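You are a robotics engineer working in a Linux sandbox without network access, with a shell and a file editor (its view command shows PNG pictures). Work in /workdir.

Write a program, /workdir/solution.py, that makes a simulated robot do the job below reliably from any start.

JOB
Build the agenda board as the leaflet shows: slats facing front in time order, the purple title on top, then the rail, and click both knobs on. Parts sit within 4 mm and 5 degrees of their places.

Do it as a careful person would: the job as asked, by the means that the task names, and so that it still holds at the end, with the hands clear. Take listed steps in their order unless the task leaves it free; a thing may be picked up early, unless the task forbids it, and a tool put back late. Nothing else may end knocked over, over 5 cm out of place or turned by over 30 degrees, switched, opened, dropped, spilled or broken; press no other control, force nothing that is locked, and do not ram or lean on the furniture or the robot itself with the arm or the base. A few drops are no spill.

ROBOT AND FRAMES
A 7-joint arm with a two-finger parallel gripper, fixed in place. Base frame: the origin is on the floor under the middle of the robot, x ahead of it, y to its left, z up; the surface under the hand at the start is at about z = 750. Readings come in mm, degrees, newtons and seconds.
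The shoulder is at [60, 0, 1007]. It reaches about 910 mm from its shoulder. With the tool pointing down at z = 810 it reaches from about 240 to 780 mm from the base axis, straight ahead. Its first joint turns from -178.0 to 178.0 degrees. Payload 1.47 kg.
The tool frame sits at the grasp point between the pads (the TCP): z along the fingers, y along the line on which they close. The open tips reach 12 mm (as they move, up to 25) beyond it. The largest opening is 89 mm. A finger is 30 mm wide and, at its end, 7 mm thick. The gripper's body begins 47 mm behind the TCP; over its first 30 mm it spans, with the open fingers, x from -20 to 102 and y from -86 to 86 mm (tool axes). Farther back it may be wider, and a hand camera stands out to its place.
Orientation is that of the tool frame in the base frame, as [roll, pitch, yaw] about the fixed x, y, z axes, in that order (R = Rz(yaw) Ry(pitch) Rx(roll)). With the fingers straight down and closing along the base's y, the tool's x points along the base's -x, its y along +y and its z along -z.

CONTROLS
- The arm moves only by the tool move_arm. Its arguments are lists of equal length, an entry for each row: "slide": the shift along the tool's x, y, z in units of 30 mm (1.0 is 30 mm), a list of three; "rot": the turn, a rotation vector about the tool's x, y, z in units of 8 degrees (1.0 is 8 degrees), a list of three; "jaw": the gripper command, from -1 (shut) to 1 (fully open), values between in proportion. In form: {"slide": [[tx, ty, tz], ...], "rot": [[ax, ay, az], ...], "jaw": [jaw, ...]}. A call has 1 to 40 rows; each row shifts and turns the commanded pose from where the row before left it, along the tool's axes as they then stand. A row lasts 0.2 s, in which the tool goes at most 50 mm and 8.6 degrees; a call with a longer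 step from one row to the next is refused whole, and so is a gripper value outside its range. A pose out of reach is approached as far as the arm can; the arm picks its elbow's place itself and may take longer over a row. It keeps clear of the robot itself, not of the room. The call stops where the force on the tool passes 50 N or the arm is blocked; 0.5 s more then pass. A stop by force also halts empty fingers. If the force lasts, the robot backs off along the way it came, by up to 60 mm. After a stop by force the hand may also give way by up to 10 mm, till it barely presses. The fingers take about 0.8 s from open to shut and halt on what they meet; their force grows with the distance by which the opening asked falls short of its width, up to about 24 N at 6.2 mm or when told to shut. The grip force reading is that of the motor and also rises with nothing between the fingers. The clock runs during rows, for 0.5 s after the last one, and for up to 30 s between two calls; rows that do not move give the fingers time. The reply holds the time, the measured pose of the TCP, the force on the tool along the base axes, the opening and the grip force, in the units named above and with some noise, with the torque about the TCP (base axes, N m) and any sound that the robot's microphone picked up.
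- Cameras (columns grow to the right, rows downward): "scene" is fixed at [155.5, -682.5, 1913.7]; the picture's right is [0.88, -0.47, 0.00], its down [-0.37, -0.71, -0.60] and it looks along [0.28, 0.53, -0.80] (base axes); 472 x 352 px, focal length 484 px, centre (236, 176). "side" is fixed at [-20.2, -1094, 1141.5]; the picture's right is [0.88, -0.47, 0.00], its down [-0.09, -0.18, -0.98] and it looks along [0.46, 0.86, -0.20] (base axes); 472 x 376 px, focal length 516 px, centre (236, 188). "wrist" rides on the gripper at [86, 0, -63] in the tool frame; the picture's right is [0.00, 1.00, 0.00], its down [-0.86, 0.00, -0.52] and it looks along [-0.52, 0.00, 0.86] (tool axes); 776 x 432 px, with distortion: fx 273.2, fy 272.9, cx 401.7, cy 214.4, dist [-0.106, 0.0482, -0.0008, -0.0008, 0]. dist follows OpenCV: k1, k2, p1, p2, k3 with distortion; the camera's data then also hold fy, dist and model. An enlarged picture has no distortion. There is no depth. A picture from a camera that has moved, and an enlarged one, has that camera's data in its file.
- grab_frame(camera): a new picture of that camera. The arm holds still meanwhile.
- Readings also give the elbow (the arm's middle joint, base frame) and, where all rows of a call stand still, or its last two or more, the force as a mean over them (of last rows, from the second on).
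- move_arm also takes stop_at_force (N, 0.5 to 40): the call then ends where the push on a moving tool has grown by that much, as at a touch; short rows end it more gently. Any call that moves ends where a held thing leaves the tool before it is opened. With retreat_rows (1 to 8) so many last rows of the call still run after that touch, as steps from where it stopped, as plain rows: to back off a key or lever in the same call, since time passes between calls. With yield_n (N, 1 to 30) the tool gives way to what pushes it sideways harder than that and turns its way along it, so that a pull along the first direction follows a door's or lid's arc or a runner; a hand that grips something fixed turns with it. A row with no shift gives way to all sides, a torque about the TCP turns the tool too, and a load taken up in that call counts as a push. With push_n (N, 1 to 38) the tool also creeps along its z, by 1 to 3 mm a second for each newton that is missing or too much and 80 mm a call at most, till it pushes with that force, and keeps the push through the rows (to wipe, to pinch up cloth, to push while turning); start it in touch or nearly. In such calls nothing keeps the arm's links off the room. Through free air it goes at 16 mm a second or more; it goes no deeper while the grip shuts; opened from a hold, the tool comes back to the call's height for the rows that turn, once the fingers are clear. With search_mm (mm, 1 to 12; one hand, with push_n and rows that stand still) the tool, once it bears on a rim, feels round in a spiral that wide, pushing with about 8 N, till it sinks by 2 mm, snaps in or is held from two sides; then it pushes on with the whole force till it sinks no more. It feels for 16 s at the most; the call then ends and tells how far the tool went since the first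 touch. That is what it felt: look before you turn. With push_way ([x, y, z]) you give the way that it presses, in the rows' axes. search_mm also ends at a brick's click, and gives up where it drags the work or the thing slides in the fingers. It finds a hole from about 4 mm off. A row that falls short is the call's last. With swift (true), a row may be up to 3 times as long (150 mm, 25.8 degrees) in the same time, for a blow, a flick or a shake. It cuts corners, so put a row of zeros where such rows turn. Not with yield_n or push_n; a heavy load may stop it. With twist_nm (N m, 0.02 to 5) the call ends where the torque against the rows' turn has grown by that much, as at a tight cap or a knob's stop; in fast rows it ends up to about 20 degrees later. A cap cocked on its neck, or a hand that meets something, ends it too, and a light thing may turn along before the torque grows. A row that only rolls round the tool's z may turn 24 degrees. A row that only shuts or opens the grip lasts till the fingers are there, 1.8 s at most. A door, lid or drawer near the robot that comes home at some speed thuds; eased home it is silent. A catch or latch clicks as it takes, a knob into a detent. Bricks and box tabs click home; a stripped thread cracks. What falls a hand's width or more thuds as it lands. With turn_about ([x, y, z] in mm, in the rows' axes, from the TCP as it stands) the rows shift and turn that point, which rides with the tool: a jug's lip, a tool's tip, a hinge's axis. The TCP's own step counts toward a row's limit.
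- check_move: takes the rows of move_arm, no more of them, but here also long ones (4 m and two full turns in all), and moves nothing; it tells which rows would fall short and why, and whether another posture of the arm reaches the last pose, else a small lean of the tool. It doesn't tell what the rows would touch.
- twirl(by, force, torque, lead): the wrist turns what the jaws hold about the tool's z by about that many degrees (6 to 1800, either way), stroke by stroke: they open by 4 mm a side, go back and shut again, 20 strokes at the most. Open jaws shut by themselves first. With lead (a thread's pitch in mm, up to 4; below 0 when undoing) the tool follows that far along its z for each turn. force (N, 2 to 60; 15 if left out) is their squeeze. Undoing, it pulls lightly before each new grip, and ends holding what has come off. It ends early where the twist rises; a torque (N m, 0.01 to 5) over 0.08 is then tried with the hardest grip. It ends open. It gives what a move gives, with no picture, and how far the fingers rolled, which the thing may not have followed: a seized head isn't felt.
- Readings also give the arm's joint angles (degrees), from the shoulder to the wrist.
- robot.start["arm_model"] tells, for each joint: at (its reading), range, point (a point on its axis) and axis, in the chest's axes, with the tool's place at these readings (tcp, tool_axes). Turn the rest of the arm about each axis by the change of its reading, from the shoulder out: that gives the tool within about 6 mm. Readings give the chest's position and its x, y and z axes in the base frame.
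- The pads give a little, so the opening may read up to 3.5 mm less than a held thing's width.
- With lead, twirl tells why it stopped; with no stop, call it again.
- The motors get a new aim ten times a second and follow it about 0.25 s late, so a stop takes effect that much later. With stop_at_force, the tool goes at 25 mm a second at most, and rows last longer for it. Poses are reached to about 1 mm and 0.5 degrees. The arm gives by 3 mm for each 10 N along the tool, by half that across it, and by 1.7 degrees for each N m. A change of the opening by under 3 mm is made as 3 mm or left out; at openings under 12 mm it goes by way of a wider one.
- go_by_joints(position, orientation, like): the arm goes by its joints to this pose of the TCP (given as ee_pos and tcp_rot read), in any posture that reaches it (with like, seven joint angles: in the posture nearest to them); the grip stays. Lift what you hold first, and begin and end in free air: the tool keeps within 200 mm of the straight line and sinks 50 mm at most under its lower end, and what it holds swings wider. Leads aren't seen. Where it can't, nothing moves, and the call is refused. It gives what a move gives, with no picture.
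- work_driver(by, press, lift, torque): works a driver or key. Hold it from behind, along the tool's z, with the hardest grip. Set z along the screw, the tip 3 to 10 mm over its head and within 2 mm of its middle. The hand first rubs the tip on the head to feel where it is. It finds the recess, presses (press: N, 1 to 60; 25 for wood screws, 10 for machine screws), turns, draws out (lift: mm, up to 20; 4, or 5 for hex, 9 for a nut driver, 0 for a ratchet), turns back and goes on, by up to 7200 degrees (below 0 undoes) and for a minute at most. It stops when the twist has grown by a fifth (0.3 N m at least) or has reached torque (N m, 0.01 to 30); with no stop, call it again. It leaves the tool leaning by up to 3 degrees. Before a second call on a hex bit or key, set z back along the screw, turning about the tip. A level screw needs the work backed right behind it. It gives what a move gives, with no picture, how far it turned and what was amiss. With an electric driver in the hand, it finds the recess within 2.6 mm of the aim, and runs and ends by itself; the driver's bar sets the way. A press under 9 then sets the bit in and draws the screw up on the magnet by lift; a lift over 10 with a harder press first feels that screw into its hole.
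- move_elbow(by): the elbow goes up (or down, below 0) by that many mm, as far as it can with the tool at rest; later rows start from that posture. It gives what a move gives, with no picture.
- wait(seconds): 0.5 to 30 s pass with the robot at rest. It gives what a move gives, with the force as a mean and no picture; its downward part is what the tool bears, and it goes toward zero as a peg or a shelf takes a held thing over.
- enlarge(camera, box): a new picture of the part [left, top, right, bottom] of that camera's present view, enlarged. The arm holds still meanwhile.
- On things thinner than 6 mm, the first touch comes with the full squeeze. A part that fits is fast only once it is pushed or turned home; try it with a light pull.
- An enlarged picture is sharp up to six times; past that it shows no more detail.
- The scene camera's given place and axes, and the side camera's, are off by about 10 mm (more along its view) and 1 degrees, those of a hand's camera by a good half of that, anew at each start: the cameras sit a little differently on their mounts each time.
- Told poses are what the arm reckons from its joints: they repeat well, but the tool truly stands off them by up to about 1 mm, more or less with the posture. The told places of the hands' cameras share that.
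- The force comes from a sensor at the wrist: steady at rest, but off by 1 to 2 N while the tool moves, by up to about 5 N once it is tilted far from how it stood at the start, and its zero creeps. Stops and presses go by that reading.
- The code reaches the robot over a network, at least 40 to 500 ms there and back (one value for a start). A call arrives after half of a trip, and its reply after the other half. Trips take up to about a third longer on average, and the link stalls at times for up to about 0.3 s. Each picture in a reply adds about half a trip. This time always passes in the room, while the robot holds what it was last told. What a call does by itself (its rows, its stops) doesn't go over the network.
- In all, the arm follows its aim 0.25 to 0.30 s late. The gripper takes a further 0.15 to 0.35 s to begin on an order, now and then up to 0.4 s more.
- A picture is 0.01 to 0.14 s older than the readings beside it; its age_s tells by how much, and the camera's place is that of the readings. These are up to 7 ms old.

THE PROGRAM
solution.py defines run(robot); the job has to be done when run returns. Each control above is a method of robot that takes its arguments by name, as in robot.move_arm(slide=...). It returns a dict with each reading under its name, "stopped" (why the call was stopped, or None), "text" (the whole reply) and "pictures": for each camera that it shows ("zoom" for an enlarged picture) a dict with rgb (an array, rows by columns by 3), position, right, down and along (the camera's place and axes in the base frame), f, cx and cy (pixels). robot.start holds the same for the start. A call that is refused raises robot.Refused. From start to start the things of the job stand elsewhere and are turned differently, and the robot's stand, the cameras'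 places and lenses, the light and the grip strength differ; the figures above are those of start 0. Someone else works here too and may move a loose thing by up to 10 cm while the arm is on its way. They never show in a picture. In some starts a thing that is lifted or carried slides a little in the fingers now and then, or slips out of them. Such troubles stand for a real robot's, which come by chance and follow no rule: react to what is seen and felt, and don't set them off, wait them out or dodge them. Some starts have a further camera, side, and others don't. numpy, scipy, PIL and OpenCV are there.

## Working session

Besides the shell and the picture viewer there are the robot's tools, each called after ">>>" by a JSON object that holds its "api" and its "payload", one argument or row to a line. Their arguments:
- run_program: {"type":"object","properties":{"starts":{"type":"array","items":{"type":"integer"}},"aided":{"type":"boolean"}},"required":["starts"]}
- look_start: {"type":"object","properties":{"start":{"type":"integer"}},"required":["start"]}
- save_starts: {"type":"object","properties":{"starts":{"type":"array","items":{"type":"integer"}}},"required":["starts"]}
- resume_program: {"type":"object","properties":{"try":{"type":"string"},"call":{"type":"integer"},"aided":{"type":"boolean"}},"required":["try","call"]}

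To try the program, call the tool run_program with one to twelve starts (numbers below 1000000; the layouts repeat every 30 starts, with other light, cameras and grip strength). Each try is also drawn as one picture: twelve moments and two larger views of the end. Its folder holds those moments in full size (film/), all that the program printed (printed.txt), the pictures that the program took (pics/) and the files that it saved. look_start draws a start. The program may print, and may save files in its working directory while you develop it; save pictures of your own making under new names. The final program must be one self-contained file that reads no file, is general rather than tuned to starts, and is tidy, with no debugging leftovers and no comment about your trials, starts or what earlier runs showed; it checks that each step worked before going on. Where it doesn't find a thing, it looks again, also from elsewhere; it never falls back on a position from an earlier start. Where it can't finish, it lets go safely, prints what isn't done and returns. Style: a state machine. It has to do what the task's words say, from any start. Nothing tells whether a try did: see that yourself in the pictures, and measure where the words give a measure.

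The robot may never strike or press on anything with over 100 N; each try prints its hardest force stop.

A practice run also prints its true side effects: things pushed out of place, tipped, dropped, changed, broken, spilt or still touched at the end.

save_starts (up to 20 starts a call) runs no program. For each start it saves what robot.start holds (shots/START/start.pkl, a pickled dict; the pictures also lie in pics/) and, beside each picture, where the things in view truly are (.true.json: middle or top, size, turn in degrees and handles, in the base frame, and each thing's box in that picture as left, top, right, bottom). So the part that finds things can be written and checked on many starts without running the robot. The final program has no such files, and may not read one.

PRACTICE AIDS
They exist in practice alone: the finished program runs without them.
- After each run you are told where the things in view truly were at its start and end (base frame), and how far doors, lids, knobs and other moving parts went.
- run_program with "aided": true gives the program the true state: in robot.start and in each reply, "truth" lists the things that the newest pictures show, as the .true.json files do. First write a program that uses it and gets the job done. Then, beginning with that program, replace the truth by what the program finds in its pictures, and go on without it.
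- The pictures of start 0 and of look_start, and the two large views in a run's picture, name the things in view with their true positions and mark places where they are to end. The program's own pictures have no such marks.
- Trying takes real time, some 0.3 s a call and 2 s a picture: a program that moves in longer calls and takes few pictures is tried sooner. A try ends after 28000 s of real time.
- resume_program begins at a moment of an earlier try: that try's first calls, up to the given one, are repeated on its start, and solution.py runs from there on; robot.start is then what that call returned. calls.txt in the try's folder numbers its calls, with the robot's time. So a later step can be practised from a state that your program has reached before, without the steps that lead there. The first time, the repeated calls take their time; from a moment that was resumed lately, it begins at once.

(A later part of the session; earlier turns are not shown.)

```bash
cd /workdir; mkdir -p dev tmp; cat > dev/summ.py <<'E'
import json,pickle,glob,numpy as np,cv2
for s in range(40):
    d=pickle.load(open(f'shots/{s}/start.pkl','rb'))
    th={}
    for f in glob.glob(f'shots/{s}/pics/*.true.json'):
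        for t in json.load(open(f))['things']:
            th[(t['name'],tuple(t['centre']))]=t
    print('==',s,d['ee_pos'],d['tcp_rot'],list(d['pictures']),d['pictures']['scene']['position'], d['pictures']['scene']['rgb'].shape,d['pictures']['wrist']['f'], d['arm_model']['point'][0], d['chest position'])
    out=[]
    for (n,c),t in sorted(th.items()):
        if 'slat' in n and 'rack' not in n: out.append(f"{n[:3]}({c[0]:.0f},{c[1]:.0f})@{t['yaw']:.0f}")
        else: print('   ',n,c,t['size'],t['yaw'],end=';')
    print('\n   ',' '.join(out))
E
python3 dev/summ.py
```

```text
== 0 [382.9, 259.8, 1086.4] [180.0, 0.0, 180.0] ['scene', 'wrist', 'side'] [ 155.5 -682.5 1913.7] (352, 472, 3) 273.2 [60.0, 0.0, 0.0] [-0.1, -0.0, 1007.1]
    agenda plinth (499.0, 106.0, 768.0) [270.0, 110.0, 36.0] 172.0;    black knob (702.0, -355.0, 763.0) [25.0, 25.0, 26.0] -126.0;    black knob (746.0, -294.0, 763.0) [25.0, 25.0, 26.0] 177.0;    grooved post (593.0, -112.0, 864.0) [24.0, 18.0, 216.0] 67.0;    grooved post (617.0, -56.0, 864.0) [24.0, 18.0, 216.0] -113.0;    slat rack (540.0, 317.0, 757.0) [188.0, 228.0, 15.0] -81.0;    top rail (523.0, -277.0, 768.0) [248.0, 22.0, 8.0] -62.0;
    blu(540,317)@-81 gre(473,307)@-81 ora(439,302)@-81 pur(506,312)@-81 red(607,327)@-81 tea(641,332)@-81 yel(574,322)@-81
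== 1 [278.6, 269.2, 1012.1] [180.0, 0.0, -180.0] ['scene', 'wrist', 'side'] [ 194.7 -552.5 1381.3] (352, 472, 3) 273.2 [60.0, 0.0, 0.0] [0.0, -0.1, 1007.1]
    agenda plinth (528.0, 186.0, 768.0) [270.0, 110.0, 36.0] 175.0;    black knob (593.0, -48.0, 763.0) [25.0, 25.0, 26.0] 88.0;    black knob (777.0, -173.0, 763.0) [25.0, 25.0, 26.0] 104.0;    grooved post (690.0, -56.0, 864.0) [24.0, 18.0, 216.0] 57.0;    grooved post (723.0, -6.0, 864.0) [24.0, 18.0, 216.0] -123.0;    slat rack (534.0, 413.0, 757.0) [188.0, 228.0, 15.0] -58.0;    top rail (495.0, -158.0, 768.0) [248.0, 22.0, 8.0] -108.0;
    blu(534,413)@-58 gre(477,377)@-58 ora(448,359)@-58 pur(505,395)@-58 red(592,449)@-58 tea(620,467)@-58 yel(563,431)@-58
== 2 [527.8, 21.3, 1025.3] [-179.9, 0.0, -179.9] ['scene', 'wrist', 'side'] [ 784.6 -488.3 1451.5] (352, 472, 3) 273.2 [60.0, 0.0, 0.0] [0.0, -0.1, 1006.9]
    agenda plinth (621.0, 288.0, 768.0) [270.0, 110.0, 36.0] -177.0;    black knob (682.0, 9.0, 763.0) [25.0, 25.0, 26.0] 89.0;    black knob (735.0, -103.0, 763.0) [25.0, 25.0, 26.0] -110.0;    grooved post (661.0, 163.0, 864.0) [24.0, 18.0, 216.0] -54.0;    grooved post (696.0, 115.0, 864.0) [24.0, 18.0, 216.0] 126.0;    post block (679.0, 139.0, 768.0) [110.0, 60.0, 36.0] -54.0;    rail rest (576.0, 19.0, 757.0) [154.0, 56.0, 14.0] -90.0;    red plug (598.0, -185.0, 756.0) [15.0, 13.0, 49.0] -90.0;    top rail (576.0, 19.0, 768.0) [248.0, 22.0, 8.0] -90.0;
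    blu(473,511)@-113 gre(410,538)@-113 ora(379,551)@-113 pur(441,524)@-113 red(535,484)@-113 tea(566,471)@-113 yel(504,497)@-113
== 3 [447.3, -117.4, 1075.8] [-179.9, -0.1, -179.8] ['scene', 'wrist', 'side'] [ 823.1 -376.5 1630.2] (352, 472, 3) 273.2 [60.0, 0.0, 0.0] [0.1, 0.1, 1007.1]
    agenda plinth (555.0, 265.0, 768.0) [270.0, 110.0, 36.0] -22.0;    black knob (705.0, -117.0, 763.0) [25.0, 25.0, 26.0] -83.0;    black knob (786.0, -171.0, 763.0) [25.0, 25.0, 26.0] 67.0;    grooved post (683.0, -15.0, 864.0) [24.0, 18.0, 216.0] 86.0;    grooved post (687.0, 45.0, 864.0) [24.0, 18.0, 216.0] -94.0;    post block (685.0, 15.0, 768.0) [110.0, 60.0, 36.0] -94.0;    rail rest (534.0, -62.0, 757.0) [154.0, 56.0, 14.0] -115.0;    red plug (598.0, -285.0, 756.0) [15.0, 13.0, 49.0] -90.0;    top rail (534.0, -62.0, 768.0) [248.0, 22.0, 8.0] -115.0;
    blu(496,510)@-104 gre(430,526)@-104 ora(397,534)@-104 pur(463,518)@-104 red(562,494)@-104 tea(595,486)@-104 yel(529,502)@-104
== 4 [315.4, 408.4, 1004.6] [-180.0, 0.0, -179.9] ['scene', 'wrist', 'side'] [  45.7 -500.9 1537.6] (352, 472, 3) 273.2 [60.0, 0.0, 0.0] [-0.0, 0.1, 1007.0]
    agenda plinth (586.0, 166.0, 768.0) [270.0, 110.0, 36.0] 171.0;    black knob (762.0, -184.0, 763.0) [25.0, 25.0, 26.0] 96.0;    black knob (768.0, -293.0, 763.0) [25.0, 25.0, 26.0] 69.0;    grooved post (696.0, -10.0, 864.0) [24.0, 18.0, 216.0] -86.0;    grooved post (700.0, -70.0, 864.0) [24.0, 18.0, 216.0] 94.0;    slat rack (492.0, 364.0, 757.0) [188.0, 228.0, 15.0] -94.0;    top rail (558.0, -119.0, 768.0) [248.0, 22.0, 8.0] -59.0;
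    blu(492,364)@-94 gre(425,368)@-94 ora(391,370)@-94 pur(458,366)@-94 red(560,359)@-94 tea(594,357)@-94 yel(526,361)@-94
== 5 [402.0, -198.1, 1108.4] [180.0, 0.1, -180.0] ['scene', 'wrist', 'side'] [ 872.2 -410.7 1639.3] (352, 472, 3) 273.2 [60.0, 0.0, 0.0] [0.1, 0.1, 1006.9]
    agenda plinth (483.0, 118.0, 768.0) [270.0, 110.0, 36.0] 134.0;    black knob (708.0, -223.0, 763.0) [25.0, 25.0, 26.0] 102.0;    black knob (775.0, -135.0, 763.0) [25.0, 25.0, 26.0] -8.0;    grooved post (683.0, -11.0, 864.0) [24.0, 18.0, 216.0] -55.0;    grooved post (717.0, -60.0, 864.0) [24.0, 18.0, 216.0] 125.0;    rail rest (524.0, -188.0, 757.0) [154.0, 56.0, 14.0] -113.0;    top rail (524.0, -188.0, 768.0) [248.0, 22.0, 8.0] -113.0;
    blu(618,388)@-90 gre(550,388)@-90 ora(516,388)@-90 pur(584,388)@-90 red(686,388)@-90 tea(720,388)@-90 yel(652,388)@-90
== 6 [385.7, 81.4, 1082.1] [-180.0, 0.0, -179.9] ['scene', 'wrist', 'side'] [ 599.8 -490.  1608. ] (352, 472, 3) 273.2 [60.0, 0.0, 0.0] [-0.1, -0.0, 1006.7]
    agenda plinth (566.0, 149.0, 768.0) [270.0, 110.0, 36.0] 59.0;    black knob (674.0, -269.0, 763.0) [25.0, 25.0, 26.0] 119.0;    black knob (678.0, -219.0, 763.0) [25.0, 25.0, 26.0] 54.0;    grooved post (772.0, -52.0, 864.0) [24.0, 18.0, 216.0] 73.0;    grooved post (789.0, 5.0, 864.0) [24.0, 18.0, 216.0] -107.0;    rail rest (576.0, -159.0, 757.0) [154.0, 56.0, 14.0] -104.0;    top rail (576.0, -159.0, 768.0) [248.0, 22.0, 8.0] -104.0;
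    blu(524,438)@-83 gre(457,429)@-83 ora(423,425)@-83 pur(490,434)@-83 red(592,447)@-83 tea(625,451)@-83 yel(558,443)@-83
== 7 [421.8, -74.2, 1100.1] [-179.9, 0.0, -180.0] ['scene', 'wrist', 'side'] [ 598.9 -512.8 1563.2] (352, 472, 3) 273.2 [60.0, 0.0, 0.0] [-0.1, -0.1, 1006.9]
    agenda plinth (616.0, 170.0, 768.0) [270.0, 110.0, 36.0] -7.0;    black knob (570.0, -209.0, 763.0) [25.0, 25.0, 26.0] 99.0;    black knob (738.0, -196.0, 763.0) [25.0, 25.0, 26.0] 74.0;    grooved post (626.0, 22.0, 864.0) [24.0, 18.0, 216.0] -78.0;    grooved post (638.0, -37.0, 864.0) [24.0, 18.0, 216.0] 102.0;    post block (632.0, -7.0, 768.0) [110.0, 60.0, 36.0] -78.0;    rail rest (464.0, -169.0, 757.0) [154.0, 56.0, 14.0] -63.0;    top rail (464.0, -169.0, 768.0) [248.0, 22.0, 8.0] -63.0;
    blu(571,426)@-90 gre(503,426)@-90 ora(469,426)@-90 pur(537,426)@-90 red(639,426)@-90 tea(673,426)@-90 yel(605,426)@-90
== 8 [438.4, -147.1, 1038.0] [-180.0, 0.0, -180.0] ['scene', 'wrist', 'side'] [ 669.5 -369.5 1654.4] (352, 472, 3) 273.2 [60.0, 0.0, 0.0] [-0.1, -0.1, 1006.9]
    agenda plinth (520.0, 138.0, 768.0) [270.0, 110.0, 36.0] 18.0;    black knob (629.0, -161.0, 763.0) [25.0, 25.0, 26.0] 114.0;    black knob (685.0, -230.0, 763.0) [25.0, 25.0, 26.0] -168.0;    grooved post (660.0, -36.0, 864.0) [24.0, 18.0, 216.0] -74.0;    grooved post (676.0, -94.0, 864.0) [24.0, 18.0, 216.0] 106.0;    post block (668.0, -65.0, 768.0) [110.0, 60.0, 36.0] -74.0;    rail rest (504.0, -145.0, 757.0) [154.0, 56.0, 14.0] -105.0;    red plug (598.0, -335.0, 756.0) [15.0, 13.0, 49.0] -90.0;    top rail (504.0, -145.0, 768.0) [248.0, 22.0, 8.0] -105.0;
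    blu(538,456)@-92 gre(470,458)@-92 ora(436,459)@-92 pur(504,457)@-92 red(606,453)@-92 tea(640,452)@-92 yel(572,455)@-92
== 9 [434.9, 309.8, 1059.6] [180.0, 0.0, 180.0] ['scene', 'wrist', 'side'] [ 177.7 -596.2 1538.8] (352, 472, 3) 273.2 [60.0, 0.0, 0.0] [0.0, -0.2, 1006.9]
    agenda plinth (423.0, 35.0, 768.0) [270.0, 110.0, 36.0] -161.0;    black knob (695.0, -249.0, 763.0) [25.0, 25.0, 26.0] 80.0;    black knob (765.0, -204.0, 763.0) [25.0, 25.0, 26.0] 102.0;    grooved post (632.0, 3.0, 864.0) [24.0, 18.0, 216.0] -61.0;    grooved post (661.0, -49.0, 864.0) [24.0, 18.0, 216.0] 119.0;    slat rack (558.0, 377.0, 757.0) [188.0, 228.0, 15.0] -78.0;    top rail (548.0, -266.0, 768.0) [248.0, 22.0, 8.0] -91.0;
    blu(558,377)@-78 gre(491,364)@-78 ora(458,357)@-78 pur(524,370)@-78 red(624,391)@-78 tea(658,398)@-78 yel(591,384)@-78
== 10 [429.3, -172.9, 1041.6] [180.0, 0.0, 179.9] ['scene', 'wrist', 'side'] [ 558.2 -583.9 1560.3] (352, 472, 3) 273.2 [60.0, 0.0, 0.0] [0.0, 0.0, 1006.9]
    agenda plinth (567.0, 171.0, 768.0) [270.0, 110.0, 36.0] 3.0;    black knob (642.0, -305.0, 763.0) [25.0, 25.0, 26.0] 113.0;    black knob (725.0, -221.0, 763.0) [25.0, 25.0, 26.0] 114.0;    grooved post (753.0, -113.0, 864.0) [24.0, 18.0, 216.0] 66.0;    grooved post (778.0, -58.0, 864.0) [24.0, 18.0, 216.0] -114.0;    post block (765.0, -85.0, 768.0) [110.0, 60.0, 36.0] -114.0;    rail rest (559.0, -197.0, 757.0) [154.0, 56.0, 14.0] -86.0;    red plug (598.0, -385.0, 756.0) [15.0, 13.0, 49.0] -90.0;    top rail (559.0, -197.0, 768.0) [248.0, 22.0, 8.0] -86.0;
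    blu(571,354)@-91 gre(503,355)@-91 ora(469,356)@-91 pur(537,355)@-91 red(639,353)@-91 tea(673,353)@-91 yel(605,354)@-91
== 11 [422.2, -189.5, 1064.9] [180.0, 0.0, -179.9] ['scene', 'wrist', 'side'] [ 354.8 -476.7 1680.4] (352, 472, 3) 273.2 [60.0, 0.0, 0.0] [-0.0, 0.1, 1007.1]
    agenda plinth (580.0, 23.0, 768.0) [270.0, 110.0, 36.0] 179.0;    black knob (602.0, -400.0, 763.0) [25.0, 25.0, 26.0] 126.0;    black knob (611.0, -304.0, 763.0) [25.0, 25.0, 26.0] 98.0;    grooved post (621.0, -119.0, 864.0) [24.0, 18.0, 216.0] -70.0;    grooved post (642.0, -175.0, 864.0) [24.0, 18.0, 216.0] 110.0;    post block (631.0, -147.0, 768.0) [110.0, 60.0, 36.0] -70.0;    rail rest (430.0, -265.0, 757.0) [154.0, 56.0, 14.0] -103.0;    top rail (430.0, -265.0, 768.0) [248.0, 22.0, 8.0] -103.0;
    blu(621,350)@-92 gre(553,353)@-92 ora(519,354)@-92 pur(587,352)@-92 red(689,348)@-92 tea(723,347)@-92 yel(655,349)@-92
== 12 [509.8, -76.9, 1022.1] [-180.0, 0.0, 180.0] ['scene', 'wrist', 'side'] [ 844.1 -698.3 1425.5] (352, 472, 3) 273.2 [60.0, 0.0, 0.0] [0.0, 0.1, 1007.0]
    agenda board leaflet (883.0, 106.0, 883.0) [420.0, 193.0, 265.0] -86.0;    agenda plinth (584.0, 53.0, 768.0) [270.0, 110.0, 36.0] 146.0;    black knob (589.0, -253.0, 763.0) [25.0, 25.0, 26.0] 86.0;    black knob (665.0, -393.0, 763.0) [25.0, 25.0, 26.0] 1.0;    grooved post (782.0, -217.0, 864.0) [24.0, 18.0, 216.0] 56.0;    grooved post (816.0, -168.0, 864.0) [24.0, 18.0, 216.0] -124.0;    post block (799.0, -192.0, 768.0) [110.0, 60.0, 36.0] -124.0;    rail rest (489.0, -212.0, 757.0) [154.0, 56.0, 14.0] -97.0;    top rail (489.0, -212.0, 768.0) [248.0, 22.0, 8.0] -97.0;
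    blu(614,303)@-88 gre(546,301)@-88 ora(512,300)@-88 pur(580,302)@-88 red(682,305)@-88 tea(716,306)@-88 yel(648,304)@-88
== 13 [451.6, -102.4, 1028.6] [-179.9, 0.2, -180.0] ['scene', 'wrist', 'side'] [ 863.1 -559.  1464.7] (352, 472, 3) 273.2 [60.0, 0.0, 0.0] [-0.1, 0.1, 1006.9]
    agenda plinth (634.0, 167.0, 768.0) [270.0, 110.0, 36.0] -39.0;    black knob (611.0, -197.0, 763.0) [25.0, 25.0, 26.0] -71.0;    black knob (715.0, -262.0, 763.0) [25.0, 25.0, 26.0] 156.0;    grooved post (631.0, -83.0, 864.0) [24.0, 18.0, 216.0] 73.0;    grooved post (649.0, -26.0, 864.0) [24.0, 18.0, 216.0] -107.0;    post block (640.0, -55.0, 768.0) [110.0, 60.0, 36.0] -107.0;    rail rest (460.0, -145.0, 757.0) [154.0, 56.0, 14.0] -107.0;    red plug (598.0, -385.0, 756.0) [15.0, 13.0, 49.0] -90.0;    top rail (460.0, -145.0, 768.0) [248.0, 22.0, 8.0] -107.0;
    blu(546,420)@-87 gre(478,417)@-87 ora(444,415)@-87 pur(512,418)@-87 red(614,423)@-87 tea(648,425)@-87 yel(580,422)@-87
== 14 [428.2, 318.8, 1059.6] [-180.0, 0.0, -180.0] ['scene', 'wrist', 'side'] [  18.7 -635.7 1795.6] (352, 472, 3) 273.2 [60.0, 0.0, 0.0] [-0.0, 0.0, 1007.0]
    agenda plinth (507.0, 232.0, 768.0) [270.0, 110.0, 36.0] 61.0;    black knob (691.0, -213.0, 763.0) [25.0, 25.0, 26.0] 100.0;    black knob (695.0, -121.0, 763.0) [25.0, 25.0, 26.0] -66.0;    grooved post (720.0, 10.0, 864.0) [24.0, 18.0, 216.0] -84.0;    grooved post (726.0, -49.0, 864.0) [24.0, 18.0, 216.0] 96.0;    slat rack (492.0, 528.0, 757.0) [188.0, 228.0, 15.0] -88.0;    top rail (559.0, -108.0, 768.0) [248.0, 22.0, 8.0] -93.0;
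    blu(492,528)@-88 gre(424,525)@-88 ora(390,523)@-88 pur(458,526)@-88 red(560,531)@-88 tea(594,532)@-88 yel(526,529)@-88
== 15 [395.9, -209.0, 1071.9] [179.9, 0.0, 179.9] ['scene', 'wrist', 'side'] [ 106.1  324.7 1673.6] (352, 472, 3) 273.2 [60.0, 0.0, 0.0] [0.0, 0.1, 1007.0]
    agenda plinth (475.0, 38.0, 768.0) [270.0, 110.0, 36.0] -175.0;    black knob (623.0, -252.0, 763.0) [25.0, 25.0, 26.0] 102.0;    black knob (740.0, -290.0, 763.0) [25.0, 25.0, 26.0] 72.0;    grooved post (668.0, -159.0, 864.0) [24.0, 18.0, 216.0] 76.0;    grooved post (683.0, -101.0, 864.0) [24.0, 18.0, 216.0] -104.0;    post block (675.0, -130.0, 768.0) [110.0, 60.0, 36.0] -104.0;    rail rest (527.0, -316.0, 757.0) [154.0, 56.0, 14.0] -102.0;    top rail (527.0, -316.0, 768.0) [248.0, 22.0, 8.0] -102.0;
    blu(644,281)@-97 gre(576,289)@-97 ora(543,293)@-97 pur(610,285)@-97 red(712,273)@-97 tea(745,270)@-97 yel(678,277)@-97
== 16 [452.7, 283.1, 1038.6] [180.0, 0.0, -180.0] ['scene', 'wrist', 'side'] [   5.7 -917.3 1665.1] (352, 472, 3) 273.2 [60.0, 0.0, 0.0] [-0.1, -0.1, 1006.8]
    agenda plinth (481.0, -1.0, 768.0) [270.0, 110.0, 36.0] 4.0;    black knob (557.0, -431.0, 763.0) [25.0, 25.0, 26.0] 103.0;    black knob (657.0, -425.0, 763.0) [25.0, 25.0, 26.0] -45.0;    grooved post (671.0, -319.0, 864.0) [24.0, 18.0, 216.0] 51.0;    grooved post (709.0, -272.0, 864.0) [24.0, 18.0, 216.0] -129.0;    slat rack (608.0, 243.0, 757.0) [188.0, 228.0, 15.0] -103.0;    top rail (407.0, -289.0, 768.0) [248.0, 22.0, 8.0] -119.0;
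    blu(608,243)@-103 gre(542,259)@-103 ora(509,267)@-103 pur(575,251)@-103 red(674,228)@-103 tea(707,220)@-103 yel(641,236)@-103
== 17 [365.4, 161.3, 1055.6] [-180.0, 0.0, -179.9] ['scene', 'wrist', 'side'] [ 293.8 -450.  1561.5] (352, 472, 3) 273.2 [60.0, 0.0, 0.0] [-0.1, 0.1, 1007.0]
    agenda plinth (503.0, 157.0, 768.0) [270.0, 110.0, 36.0] -172.0;    black knob (677.0, -75.0, 763.0) [25.0, 25.0, 26.0] 79.0;    black knob (684.0, -227.0, 763.0) [25.0, 25.0, 26.0] 26.0;    grooved post (612.0, -166.0, 864.0) [24.0, 18.0, 216.0] 89.0;    grooved post (613.0, -106.0, 864.0) [24.0, 18.0, 216.0] -91.0;    rail rest (518.0, -88.0, 757.0) [154.0, 56.0, 14.0] -81.0;    top rail (518.0, -88.0, 768.0) [248.0, 22.0, 8.0] -81.0;
    blu(600,416)@-55 gre(544,377)@-55 ora(516,358)@-55 pur(572,397)@-55 red(656,455)@-55 tea(684,475)@-55 yel(628,436)@-55
== 18 [366.0, 3.1, 1092.6] [179.9, -0.3, -179.7] ['scene', 'wrist', 'side'] [ 764.8 -484.1 1516. ] (352, 472, 3) 273.2 [60.0, 0.0, 0.0] [0.0, -0.0, 1007.0]
    agenda plinth (616.0, 261.0, 768.0) [270.0, 110.0, 36.0] -12.0;    black knob (543.0, -195.0, 763.0) [25.0, 25.0, 26.0] 124.0;    black knob (580.0, -8.0, 763.0) [25.0, 25.0, 26.0] 122.0;    grooved post (749.0, 10.0, 864.0) [24.0, 18.0, 216.0] -85.0;    grooved post (755.0, -50.0, 864.0) [24.0, 18.0, 216.0] 95.0;    rail rest (483.0, -17.0, 757.0) [154.0, 56.0, 14.0] -74.0;    top rail (483.0, -17.0, 768.0) [248.0, 22.0, 8.0] -74.0;
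    blu(500,484)@-84 gre(432,478)@-84 ora(398,474)@-84 pur(466,481)@-84 red(567,491)@-84 tea(601,494)@-84 yel(533,488)@-84
== 19 [422.0, -272.2, 1055.1] [-180.0, 0.0, -179.8] ['scene', 'wrist', 'side'] [  71.1  415.4 1631.9] (352, 472, 3) 273.2 [60.0, 0.0, 0.0] [0.1, -0.1, 1006.9]
    agenda plinth (545.0, 36.0, 768.0) [270.0, 110.0, 36.0] -5.0;    black knob (614.0, -249.0, 763.0) [25.0, 25.0, 26.0] 21.0;    black knob (780.0, -349.0, 763.0) [25.0, 25.0, 26.0] 60.0;    grooved post (710.0, -225.0, 864.0) [24.0, 18.0, 216.0] 62.0;    grooved post (739.0, -172.0, 864.0) [24.0, 18.0, 216.0] -118.0;    post block (725.0, -199.0, 768.0) [110.0, 60.0, 36.0] -118.0;    rail rest (514.0, -294.0, 757.0) [154.0, 56.0, 14.0] -64.0;    red plug (598.0, -485.0, 756.0) [15.0, 13.0, 49.0] -90.0;    top rail (514.0, -294.0, 768.0) [248.0, 22.0, 8.0] -64.0;
< truncated lines 60-63 >
...109 yel(674,264)@-109
== 21 [390.4, 32.5, 1056.9] [180.0, 0.0, 180.0] ['scene', 'wrist', 'side'] [ 331.6 -634.5 1499. ] (352, 472, 3) 273.2 [60.0, 0.0, 0.0] [0.0, -0.0, 1007.0]
    agenda plinth (677.0, 113.0, 768.0) [270.0, 110.0, 36.0] 165.0;    black knob (724.0, -296.0, 763.0) [25.0, 25.0, 26.0] 26.0;    black knob (797.0, -216.0, 763.0) [25.0, 25.0, 26.0] -35.0;    grooved post (688.0, -146.0, 864.0) [24.0, 18.0, 216.0] 69.0;    grooved post (709.0, -90.0, 864.0) [24.0, 18.0, 216.0] -111.0;    post block (699.0, -118.0, 768.0) [110.0, 60.0, 36.0] -111.0;    rail rest (533.0, -108.0, 757.0) [154.0, 56.0, 14.0] -120.0;    top rail (533.0, -108.0, 768.0) [248.0, 22.0, 8.0] -120.0;
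    blu(589,363)@-96 gre(521,371)@-96 ora(488,374)@-96 pur(555,367)@-96 red(657,356)@-96 tea(690,352)@-96 yel(623,359)@-96
== 22 [368.5, 338.7, 999.9] [-179.9, 0.0, 180.0] ['scene', 'wrist', 'side'] [ 147.3 -486.1 1457. ] (352, 472, 3) 273.2 [60.0, 0.0, 0.0] [-0.1, -0.1, 1007.0]
    agenda plinth (519.0, 154.0, 768.0) [270.0, 110.0, 36.0] -8.0;    black knob (617.0, -205.0, 763.0) [25.0, 25.0, 26.0] 88.0;    black knob (662.0, -216.0, 763.0) [25.0, 25.0, 26.0] -179.0;    grooved post (730.0, -67.0, 864.0) [24.0, 18.0, 216.0] -54.0;    grooved post (765.0, -116.0, 864.0) [24.0, 18.0, 216.0] 126.0;    slat rack (509.0, 392.0, 757.0) [188.0, 228.0, 15.0] -126.0;    top rail (557.0, -78.0, 768.0) [248.0, 22.0, 8.0] -91.0;
    blu(509,392)@-126 gre(454,432)@-126 ora(426,452)@-126 pur(481,412)@-126 red(564,352)@-126 tea(592,332)@-126 yel(537,372)@-126
== 23 [403.9, -85.5, 1045.2] [180.0, 0.0, 180.0] ['scene', 'wrist', 'side'] [  98.8  495.5 1657.3] (352, 472, 3) 273.2 [60.0, 0.0, 0.0] [-0.1, 0.0, 1007.1]
    agenda plinth (545.0, 135.0, 768.0) [270.0, 110.0, 36.0] 147.0;    black knob (580.0, -266.0, 763.0) [25.0, 25.0, 26.0] 171.0;    black knob (621.0, -215.0, 763.0) [25.0, 25.0, 26.0] 104.0;    grooved post (622.0, -98.0, 864.0) [24.0, 18.0, 216.0] 59.0;    grooved post (653.0, -46.0, 864.0) [24.0, 18.0, 216.0] -121.0;    post block (637.0, -72.0, 768.0) [110.0, 60.0, 36.0] -121.0;    rail rest (510.0, -189.0, 757.0) [154.0, 56.0, 14.0] -84.0;    top rail (510.0, -189.0, 768.0) [248.0, 22.0, 8.0] -84.0;
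    blu(521,437)@-93 gre(454,441)@-93 ora(420,442)@-93 pur(488,439)@-93 red(589,434)@-93 tea(623,432)@-93 yel(555,436)@-93
== 24 [366.2, 138.1, 1086.1] [-180.0, 0.0, -179.9] ['scene', 'wrist', 'side'] [ 182.1 -501.7 1627.7] (352, 472, 3) 273.2 [60.0, 0.0, 0.0] [0.1, -0.1, 1007.1]
    agenda plinth (443.0, 36.0, 768.0) [270.0, 110.0, 36.0] -108.0;    black knob (610.0, -276.0, 763.0) [25.0, 25.0, 26.0] 85.0;    black knob (615.0, -326.0, 763.0) [25.0, 25.0, 26.0] 119.0;    grooved post (621.0, -41.0, 864.0) [24.0, 18.0, 216.0] -61.0;    grooved post (651.0, -94.0, 864.0) [24.0, 18.0, 216.0] 119.0;    slat rack (482.0, 328.0, 757.0) [188.0, 228.0, 15.0] -94.0;    top rail (477.0, -298.0, 768.0) [248.0, 22.0, 8.0] -77.0;
    blu(482,328)@-94 gre(414,333)@-94 ora(380,336)@-94 pur(448,331)@-94 red(550,323)@-94 tea(584,321)@-94 yel(516,326)@-94
== 25 [384.5, 298.8, 1081.7] [-180.0, 0.0, -180.0] ['scene', 'wrist', 'side'] [ 110.5 -261.1 1599.6] (352, 472, 3) 273.2 [60.0, 0.0, 0.0] [0.0, 0.0, 1006.9]
    agenda plinth (475.0, 178.0, 768.0) [270.0, 110.0, 36.0] 152.0;    black knob (565.0, -161.0, 763.0) [25.0, 25.0, 26.0] -90.0;    black knob (605.0, -207.0, 763.0) [25.0, 25.0, 26.0] 89.0;    grooved post (642.0, -138.0, 864.0) [24.0, 18.0, 216.0] 58.0;    grooved post (674.0, -88.0, 864.0) [24.0, 18.0, 216.0] -122.0;    slat rack (592.0, 418.0, 757.0) [188.0, 228.0, 15.0] -87.0;    top rail (489.0, -109.0, 768.0) [248.0, 22.0, 8.0] -106.0;
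    blu(592,418)@-87 gre(524,414)@-87 ora(490,413)@-87 pur(558,416)@-87 red(660,421)@-87 tea(694,423)@-87 yel(626,419)@-87
== 26 [422.1, -160.2, 1062.4] [-180.0, 0.0, -179.9] ['scene', 'wrist', 'side'] [ 553.3 -647.6 1464.3] (352, 472, 3) 273.2 [60.0, 0.0, 0.0] [0.1, -0.0, 1006.9]
    agenda plinth (566.0, 76.0, 768.0) [270.0, 110.0, 36.0] 151.0;    black knob (561.0, -303.0, 763.0) [25.0, 25.0, 26.0] 89.0;    black knob (773.0, -251.0, 763.0) [25.0, 25.0, 26.0] 106.0;    grooved post (625.0, -191.0, 864.0) [24.0, 18.0, 216.0] 67.0;    grooved post (648.0, -136.0, 864.0) [24.0, 18.0, 216.0] -113.0;    post block (637.0, -163.0, 768.0) [110.0, 60.0, 36.0] -113.0;    rail rest (419.0, -217.0, 757.0) [154.0, 56.0, 14.0] -73.0;    red plug (598.0, -435.0, 756.0) [15.0, 13.0, 49.0] -90.0;    top rail (419.0, -217.0, 768.0) [248.0, 22.0, 8.0] -73.0;
    blu(562,329)@-79 gre(495,316)@-79 ora(462,309)@-79 pur(529,322)@-79 red(629,342)@-79 tea(662,349)@-79 yel(595,336)@-79
== 27 [419.7, -20.4, 1050.2] [180.0, 0.0, -180.0] ['scene', 'wrist', 'side'] [ 166.   444.  1615.6] (352, 472, 3) 273.2 [60.0, 0.0, 0.0] [-0.1, 0.1, 1007.1]
    agenda plinth (555.0, 60.0, 768.0) [270.0, 110.0, 36.0] -8.0;    black knob (589.0, -232.0, 763.0) [25.0, 25.0, 26.0] 115.0;    black knob (645.0, -232.0, 763.0) [25.0, 25.0, 26.0] -170.0;    grooved post (743.0, -77.0, 864.0) [24.0, 18.0, 216.0] -56.0;    grooved post (777.0, -127.0, 864.0) [24.0, 18.0, 216.0] 124.0;    rail rest (404.0, -160.0, 757.0) [154.0, 56.0, 14.0] -69.0;    slat rack (544.0, 285.0, 757.0) [188.0, 228.0, 15.0] -66.0;    top rail (404.0, -160.0, 768.0) [248.0, 22.0, 8.0] -69.0;
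    blu(544,285)@-66 gre(482,258)@-66 ora(451,244)@-66 pur(513,271)@-66 red(607,312)@-66 tea(638,325)@-66 yel(576,298)@-66
== 28 [501.9, 36.3, 1003.8] [-180.0, 0.0, -179.9] ['scene', 'wrist', 'side'] [  83.8 -488.1 1571.6] (352, 472, 3) 273.2 [60.0, 0.0, 0.0] [0.1, 0.1, 1007.1]
    agenda plinth (577.0, -17.0, 768.0) [270.0, 110.0, 36.0] -169.0;    black knob (621.0, -395.0, 763.0) [25.0, 25.0, 26.0] -61.0;    black knob (695.0, -432.0, 763.0) [25.0, 25.0, 26.0] 57.0;    grooved post (795.0, -226.0, 864.0) [24.0, 18.0, 216.0] 87.0;    grooved post (798.0, -166.0, 864.0) [24.0, 18.0, 216.0] -93.0;    post block (797.0, -196.0, 768.0) [110.0, 60.0, 36.0] -93.0;    slat rack (643.0, 214.0, 757.0) [188.0, 228.0, 15.0] -78.0;    top rail (502.0, -345.0, 768.0) [248.0, 22.0, 8.0] -71.0;
    blu(643,214)@-78 gre(576,200)@-78 ora(543,193)@-78 pur(609,207)@-78 red(709,228)@-78 tea(742,235)@-78 yel(676,221)@-78
== 29 [396.3, 239.4, 1067.7] [-179.9, 0.2, -179.7] ['scene', 'wrist', 'side'] [  75.8 -467.9 1549.9] (352, 472, 3) 273.2 [60.0, 0.0, 0.0] [0.1, 0.1, 1006.9]
    agenda plinth (516.0, 20.0, 768.0) [270.0, 110.0, 36.0] -93.0;    black knob (569.0, -265.0, 763.0) [25.0, 25.0, 26.0] 12.0;    black knob (571.0, -336.0, 763.0) [25.0, 25.0, 26.0] 101.0;    grooved post (694.0, -174.0, 864.0) [24.0, 18.0, 216.0] -61.0;    grooved post (723.0, -227.0, 864.0) [24.0, 18.0, 216.0] 119.0;    slat rack (559.0, 344.0, 757.0) [188.0, 228.0, 15.0] -78.0;    top rail (498.0, -273.0, 768.0) [248.0, 22.0, 8.0] -98.0;
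    blu(559,344)@-78 gre(492,330)@-78 ora(459,323)@-78 pur(525,337)@-78 red(625,358)@-78 tea(658,365)@-78 yel(592,351)@-78
== 30 [215.6, 304.3, 1098.7] [180.0, 0.0, 180.0] ['scene', 'wrist', 'side'] [ 211.3 -717.3 1390.3] (352, 472, 3) 273.2 [60.0, 0.0, 0.0] [-0.0, 0.1, 1007.1]
    agenda plinth (499.0, 106.0, 768.0) [270.0, 110.0, 36.0] 172.0;    black knob (702.0, -355.0, 763.0) [25.0, 25.0, 26.0] -126.0;    black knob (746.0, -294.0, 763.0) [25.0, 25.0, 26.0] 177.0;    grooved post (593.0, -112.0, 864.0) [24.0, 18.0, 216.0] 67.0;    grooved post (617.0, -56.0, 864.0) [24.0, 18.0, 216.0] -113.0;    top rail (523.0, -277.0, 768.0) [248.0, 22.0, 8.0] -62.0;
    blu(540,317)@-81 gre(473,307)@-81 ora(439,302)@-81 pur(506,312)@-81 red(607,327)@-81 tea(641,332)@-81 yel(574,322)@-81
== 31 [246.6, 331.6, 1031.0] [180.0, 0.1, 180.0] ['scene', 'wrist', 'side'] [ 140.1 -529.4 1381.3] (352, 472, 3) 273.2 [60.0, 0.0, 0.0] [-0.1, -0.1, 1007.0]
    agenda plinth (528.0, 186.0, 768.0) [270.0, 110.0, 36.0] 175.0;    black knob (593.0, -48.0, 763.0) [25.0, 25.0, 26.0] 88.0;    black knob (777.0, -173.0, 763.0) [25.0, 25.0, 26.0] 104.0;    grooved post (690.0, -56.0, 864.0) [24.0, 18.0, 216.0] 57.0;    grooved post (723.0, -6.0, 864.0) [24.0, 18.0, 216.0] -123.0;    slat rack (534.0, 413.0, 757.0) [188.0, 228.0, 15.0] -58.0;    top rail (495.0, -158.0, 768.0) [248.0, 22.0, 8.0] -108.0;
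    blu(534,413)@-58 gre(477,377)@-58 ora(448,359)@-58 pur(505,395)@-58 red(592,449)@-58 tea(620,467)@-58 yel(563,431)@-58
== 32 [120.5, 426.6, 1061.3] [-180.0, 0.0, 180.0] ['scene', 'wrist', 'side'] [ 142.6 -323.4 1650.5] (352, 472, 3) 273.2 [60.0, 0.0, 0.0] [0.0, 0.0, 1006.9]
    agenda plinth (621.0, 288.0, 768.0) [270.0, 110.0, 36.0] -177.0;    black knob (682.0, 9.0, 763.0) [25.0, 25.0, 26.0] 89.0;    black knob (735.0, -103.0, 763.0) [25.0, 25.0, 26.0] -110.0;    grooved post (661.0, 163.0, 864.0) [24.0, 18.0, 216.0] -54.0;    grooved post (696.0, 115.0, 864.0) [24.0, 18.0, 216.0] 126.0;    top rail (576.0, 19.0, 768.0) [248.0, 22.0, 8.0] -90.0;
    blu(473,511)@-113 gre(410,538)@-113 ora(379,551)@-113 pur(441,524)@-113 red(535,484)@-113 tea(566,471)@-113 yel(504,497)@-113
== 33 [459.9, -105.0, 1079.3] [180.0, 0.0, 180.0] ['scene', 'wrist', 'side'] [ 854.9 -416.6 1576.9] (352, 472, 3) 273.2 [60.0, 0.0, 0.0] [-0.1, 0.0, 1006.9]
    agenda plinth (555.0, 265.0, 768.0) [270.0, 110.0, 36.0] -22.0;    black knob (705.0, -117.0, 763.0) [25.0, 25.0, 26.0] -83.0;    black knob (786.0, -171.0, 763.0) [25.0, 25.0, 26.0] 67.0;    grooved post (683.0, -15.0, 864.0) [24.0, 18.0, 216.0] 86.0;    grooved post (687.0, 45.0, 864.0) [24.0, 18.0, 216.0] -94.0;    post block (685.0, 15.0, 768.0) [110.0, 60.0, 36.0] -94.0;    rail rest (534.0, -62.0, 757.0) [154.0, 56.0, 14.0] -115.0;    red plug (598.0, -285.0, 756.0) [15.0, 13.0, 49.0] -90.0;    top rail (534.0, -62.0, 768.0) [248.0, 22.0, 8.0] -115.0;
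    blu(496,510)@-104 gre(430,526)@-104 ora(397,534)@-104 pur(463,518)@-104 red(562,494)@-104 tea(595,486)@-104 yel(529,502)@-104
== 34 [272.6, 314.7, 1076.2] [180.0, 0.0, -179.9] ['scene', 'wrist', 'side'] [  50.1 -504.1 1537.8] (352, 472, 3) 273.2 [60.0, 0.0, 0.0] [-0.1, -0.1, 1006.9]
    agenda plinth (586.0, 166.0, 768.0) [270.0, 110.0, 36.0] 171.0;    black knob (762.0, -184.0, 763.0) [25.0, 25.0, 26.0] 96.0;    black knob (768.0, -293.0, 763.0) [25.0, 25.0, 26.0] 69.0;    grooved post (696.0, -10.0, 864.0) [24.0, 18.0, 216.0] -86.0;    grooved post (700.0, -70.0, 864.0) [24.0, 18.0, 216.0] 94.0;    slat rack (492.0, 364.0, 757.0) [188.0, 228.0, 15.0] -94.0;    top rail (558.0, -119.0, 768.0) [248.0, 22.0, 8.0] -59.0;
    blu(492,364)@-94 gre(425,368)@-94 ora(391,370)@-94 pur(458,366)@-94 red(560,359)@-94 tea(594,357)@-94 yel(526,361)@-94
== 35 [410.5, -112.2, 1029.2] [180.0, 0.0, 180.0] ['scene', 'wrist', 'side'] [ 825.  -387.2 1677.7] (352, 472, 3) 273.2 [60.0, 0.0, 0.0] [-0.1, -0.1, 1007.0]
    agenda plinth (483.0, 118.0, 768.0) [270.0, 110.0, 36.0] 134.0;    black knob (708.0, -223.0, 763.0) [25.0, 25.0, 26.0] 102.0;    black knob (775.0, -135.0, 763.0) [25.0, 25.0, 26.0] -8.0;    grooved post (683.0, -11.0, 864.0) [24.0, 18.0, 216.0] -55.0;    grooved post (717.0, -60.0, 864.0) [24.0, 18.0, 216.0] 125.0;    post block (700.0, -36.0, 768.0) [110.0, 60.0, 36.0] -55.0;    rail rest (524.0, -188.0, 757.0) [154.0, 56.0, 14.0] -113.0;    top rail (524.0, -188.0, 768.0) [248.0, 22.0, 8.0] -113.0;
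    blu(618,388)@-90 gre(550,388)@-90 ora(516,388)@-90 pur(584,388)@-90 red(686,388)@-90 tea(720,388)@-90 yel(652,388)@-90
== 36 [395.1, 359.2, 1087.7] [179.9, 0.0, -179.9] ['scene', 'wrist', 'side'] [ 161.8 -355.4 1627.7] (352, 472, 3) 273.2 [60.0, 0.0, 0.0] [0.2, 0.1, 1006.9]
    agenda plinth (566.0, 148.0, 768.0) [270.0, 110.0, 36.0] 59.0;    black knob (674.0, -269.0, 763.0) [25.0, 25.0, 26.0] 119.0;    black knob (678.0, -219.0, 763.0) [25.0, 25.0, 26.0] 54.0;    grooved post (772.0, -52.0, 864.0) [24.0, 18.0, 216.0] 73.0;    grooved post (789.0, 5.0, 864.0) [24.0, 18.0, 216.0] -107.0;    slat rack (524.0, 438.0, 757.0) [188.0, 228.0, 15.0] -83.0;    top rail (576.0, -160.0, 768.0) [248.0, 22.0, 8.0] -104.0;
    blu(524,438)@-83 gre(457,429)@-83 ora(423,425)@-83 pur(491,434)@-83 red(592,447)@-83 tea(625,451)@-83 yel(558,442)@-83
== 37 [370.7, -105.6, 1093.1] [-179.7, 0.1, -180.0] ['scene', 'wrist', 'side'] [ 770.4 -419.4 1609.3] (352, 472, 3) 273.2 [60.0, 0.0, 0.0] [0.0, -0.0, 1007.0]
    agenda plinth (616.0, 170.0, 768.0) [270.0, 110.0, 36.0] -7.0;    black knob (570.0, -209.0, 763.0) [25.0, 25.0, 26.0] 99.0;    black knob (738.0, -196.0, 763.0) [25.0, 25.0, 26.0] 74.0;    grooved post (626.0, 22.0, 864.0) [24.0, 18.0, 216.0] -78.0;    grooved post (638.0, -37.0, 864.0) [24.0, 18.0, 216.0] 102.0;    post block (632.0, -7.0, 768.0) [110.0, 60.0, 36.0] -78.0;    rail rest (464.0, -169.0, 757.0) [154.0, 56.0, 14.0] -63.0;    top rail (464.0, -169.0, 768.0) [248.0, 22.0, 8.0] -63.0;
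    blu(571,426)@-90 gre(503,426)@-90 ora(469,426)@-90 pur(537,426)@-90 red(639,426)@-90 tea(673,426)@-90 yel(605,426)@-90
== 38 [533.8, -9.5, 1037.9] [-180.0, 0.1, -180.0] ['scene', 'wrist', 'side'] [ 343.9 -517.3 1504.8] (352, 472, 3) 273.2 [60.0, 0.0, 0.0] [0.1, -0.1, 1006.8]
    agenda plinth (520.0, 138.0, 768.0) [270.0, 110.0, 36.0] 18.0;    black knob (629.0, -161.0, 763.0) [25.0, 25.0, 26.0] 114.0;    black knob (685.0, -230.0, 763.0) [25.0, 25.0, 26.0] -168.0;    grooved post (660.0, -36.0, 864.0) [24.0, 18.0, 216.0] -74.0;    grooved post (676.0, -94.0, 864.0) [24.0, 18.0, 216.0] 106.0;    post block (668.0, -65.0, 768.0) [110.0, 60.0, 36.0] -74.0;    rail rest (504.0, -145.0, 757.0) [154.0, 56.0, 14.0] -105.0;    red plug (598.0, -335.0, 756.0) [15.0, 13.0, 49.0] -90.0;    top rail (504.0, -145.0, 768.0) [248.0, 22.0, 8.0] -105.0;
    blu(538,456)@-92 gre(470,458)@-92 ora(436,459)@-92 pur(504,457)@-92 red(606,453)@-92 tea(640,452)@-92 yel(572,455)@-92
== 39 [388.6, 48.3, 1099.7] [180.0, 0.0, -179.9] ['scene', 'wrist', 'side'] [ 163.8 -511.3 1613.1] (352, 472, 3) 273.2 [60.0, 0.0, 0.0] [-0.1, -0.0, 1007.0]
    agenda plinth (423.0, 35.0, 768.0) [270.0, 110.0, 36.0] -161.0;    black knob (695.0, -249.0, 763.0) [25.0, 25.0, 26.0] 80.0;    black knob (765.0, -204.0, 763.0) [25.0, 25.0, 26.0] 102.0;    grooved post (632.0, 4.0, 864.0) [24.0, 18.0, 216.0] -61.0;    grooved post (661.0, -49.0, 864.0) [24.0, 18.0, 216.0] 119.0;    post block (646.0, -23.0, 768.0) [110.0, 60.0, 36.0] -61.0;    top rail (548.0, -265.0, 768.0) [248.0, 22.0, 8.0] -91.0;
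    blu(557,377)@-78 gre(491,364)@-78 ora(458,357)@-78 pur(524,371)@-78 red(624,391)@-78 tea(657,398)@-78 yel(591,384)@-78
```

```bash
cd /workdir; cat > dev/mont.py <<'E'
import sys,pickle,numpy as np,cv2
cam=sys.argv[1]; ss=list(map(int,sys.argv[3:])); ims=[]
for s in ss:
    d=pickle.load(open(f'shots/{s}/start.pkl','rb'))
    im=d['pictures'][cam]['rgb'][:,:,::-1].copy(); cv2.putText(im,str(s),(5,20),0,0.7,(0,255,255),2); ims.append(im)
n=4 if cam!='wrist' else 2
while len(ims)%n: ims.append(ims[0]*0)
cv2.imwrite(sys.argv[2],np.vstack([np.hstack(ims[i:i+n]) for i in range(0,len(ims),n)]))
E
python3 dev/mont.py scene tmp/m1.png 0 1 2 3 4 5 6 7 8 9 10 11 12 13 14 15;python3 dev/mont.py scene tmp/m2.png 16 17 18 19 20 21 22 23 24 25 26 27 28 29 30 31; python3 dev/mont.py wrist tmp/m3.png 1 2 3 4 5 6 7 8
```

```text
(no output)
```

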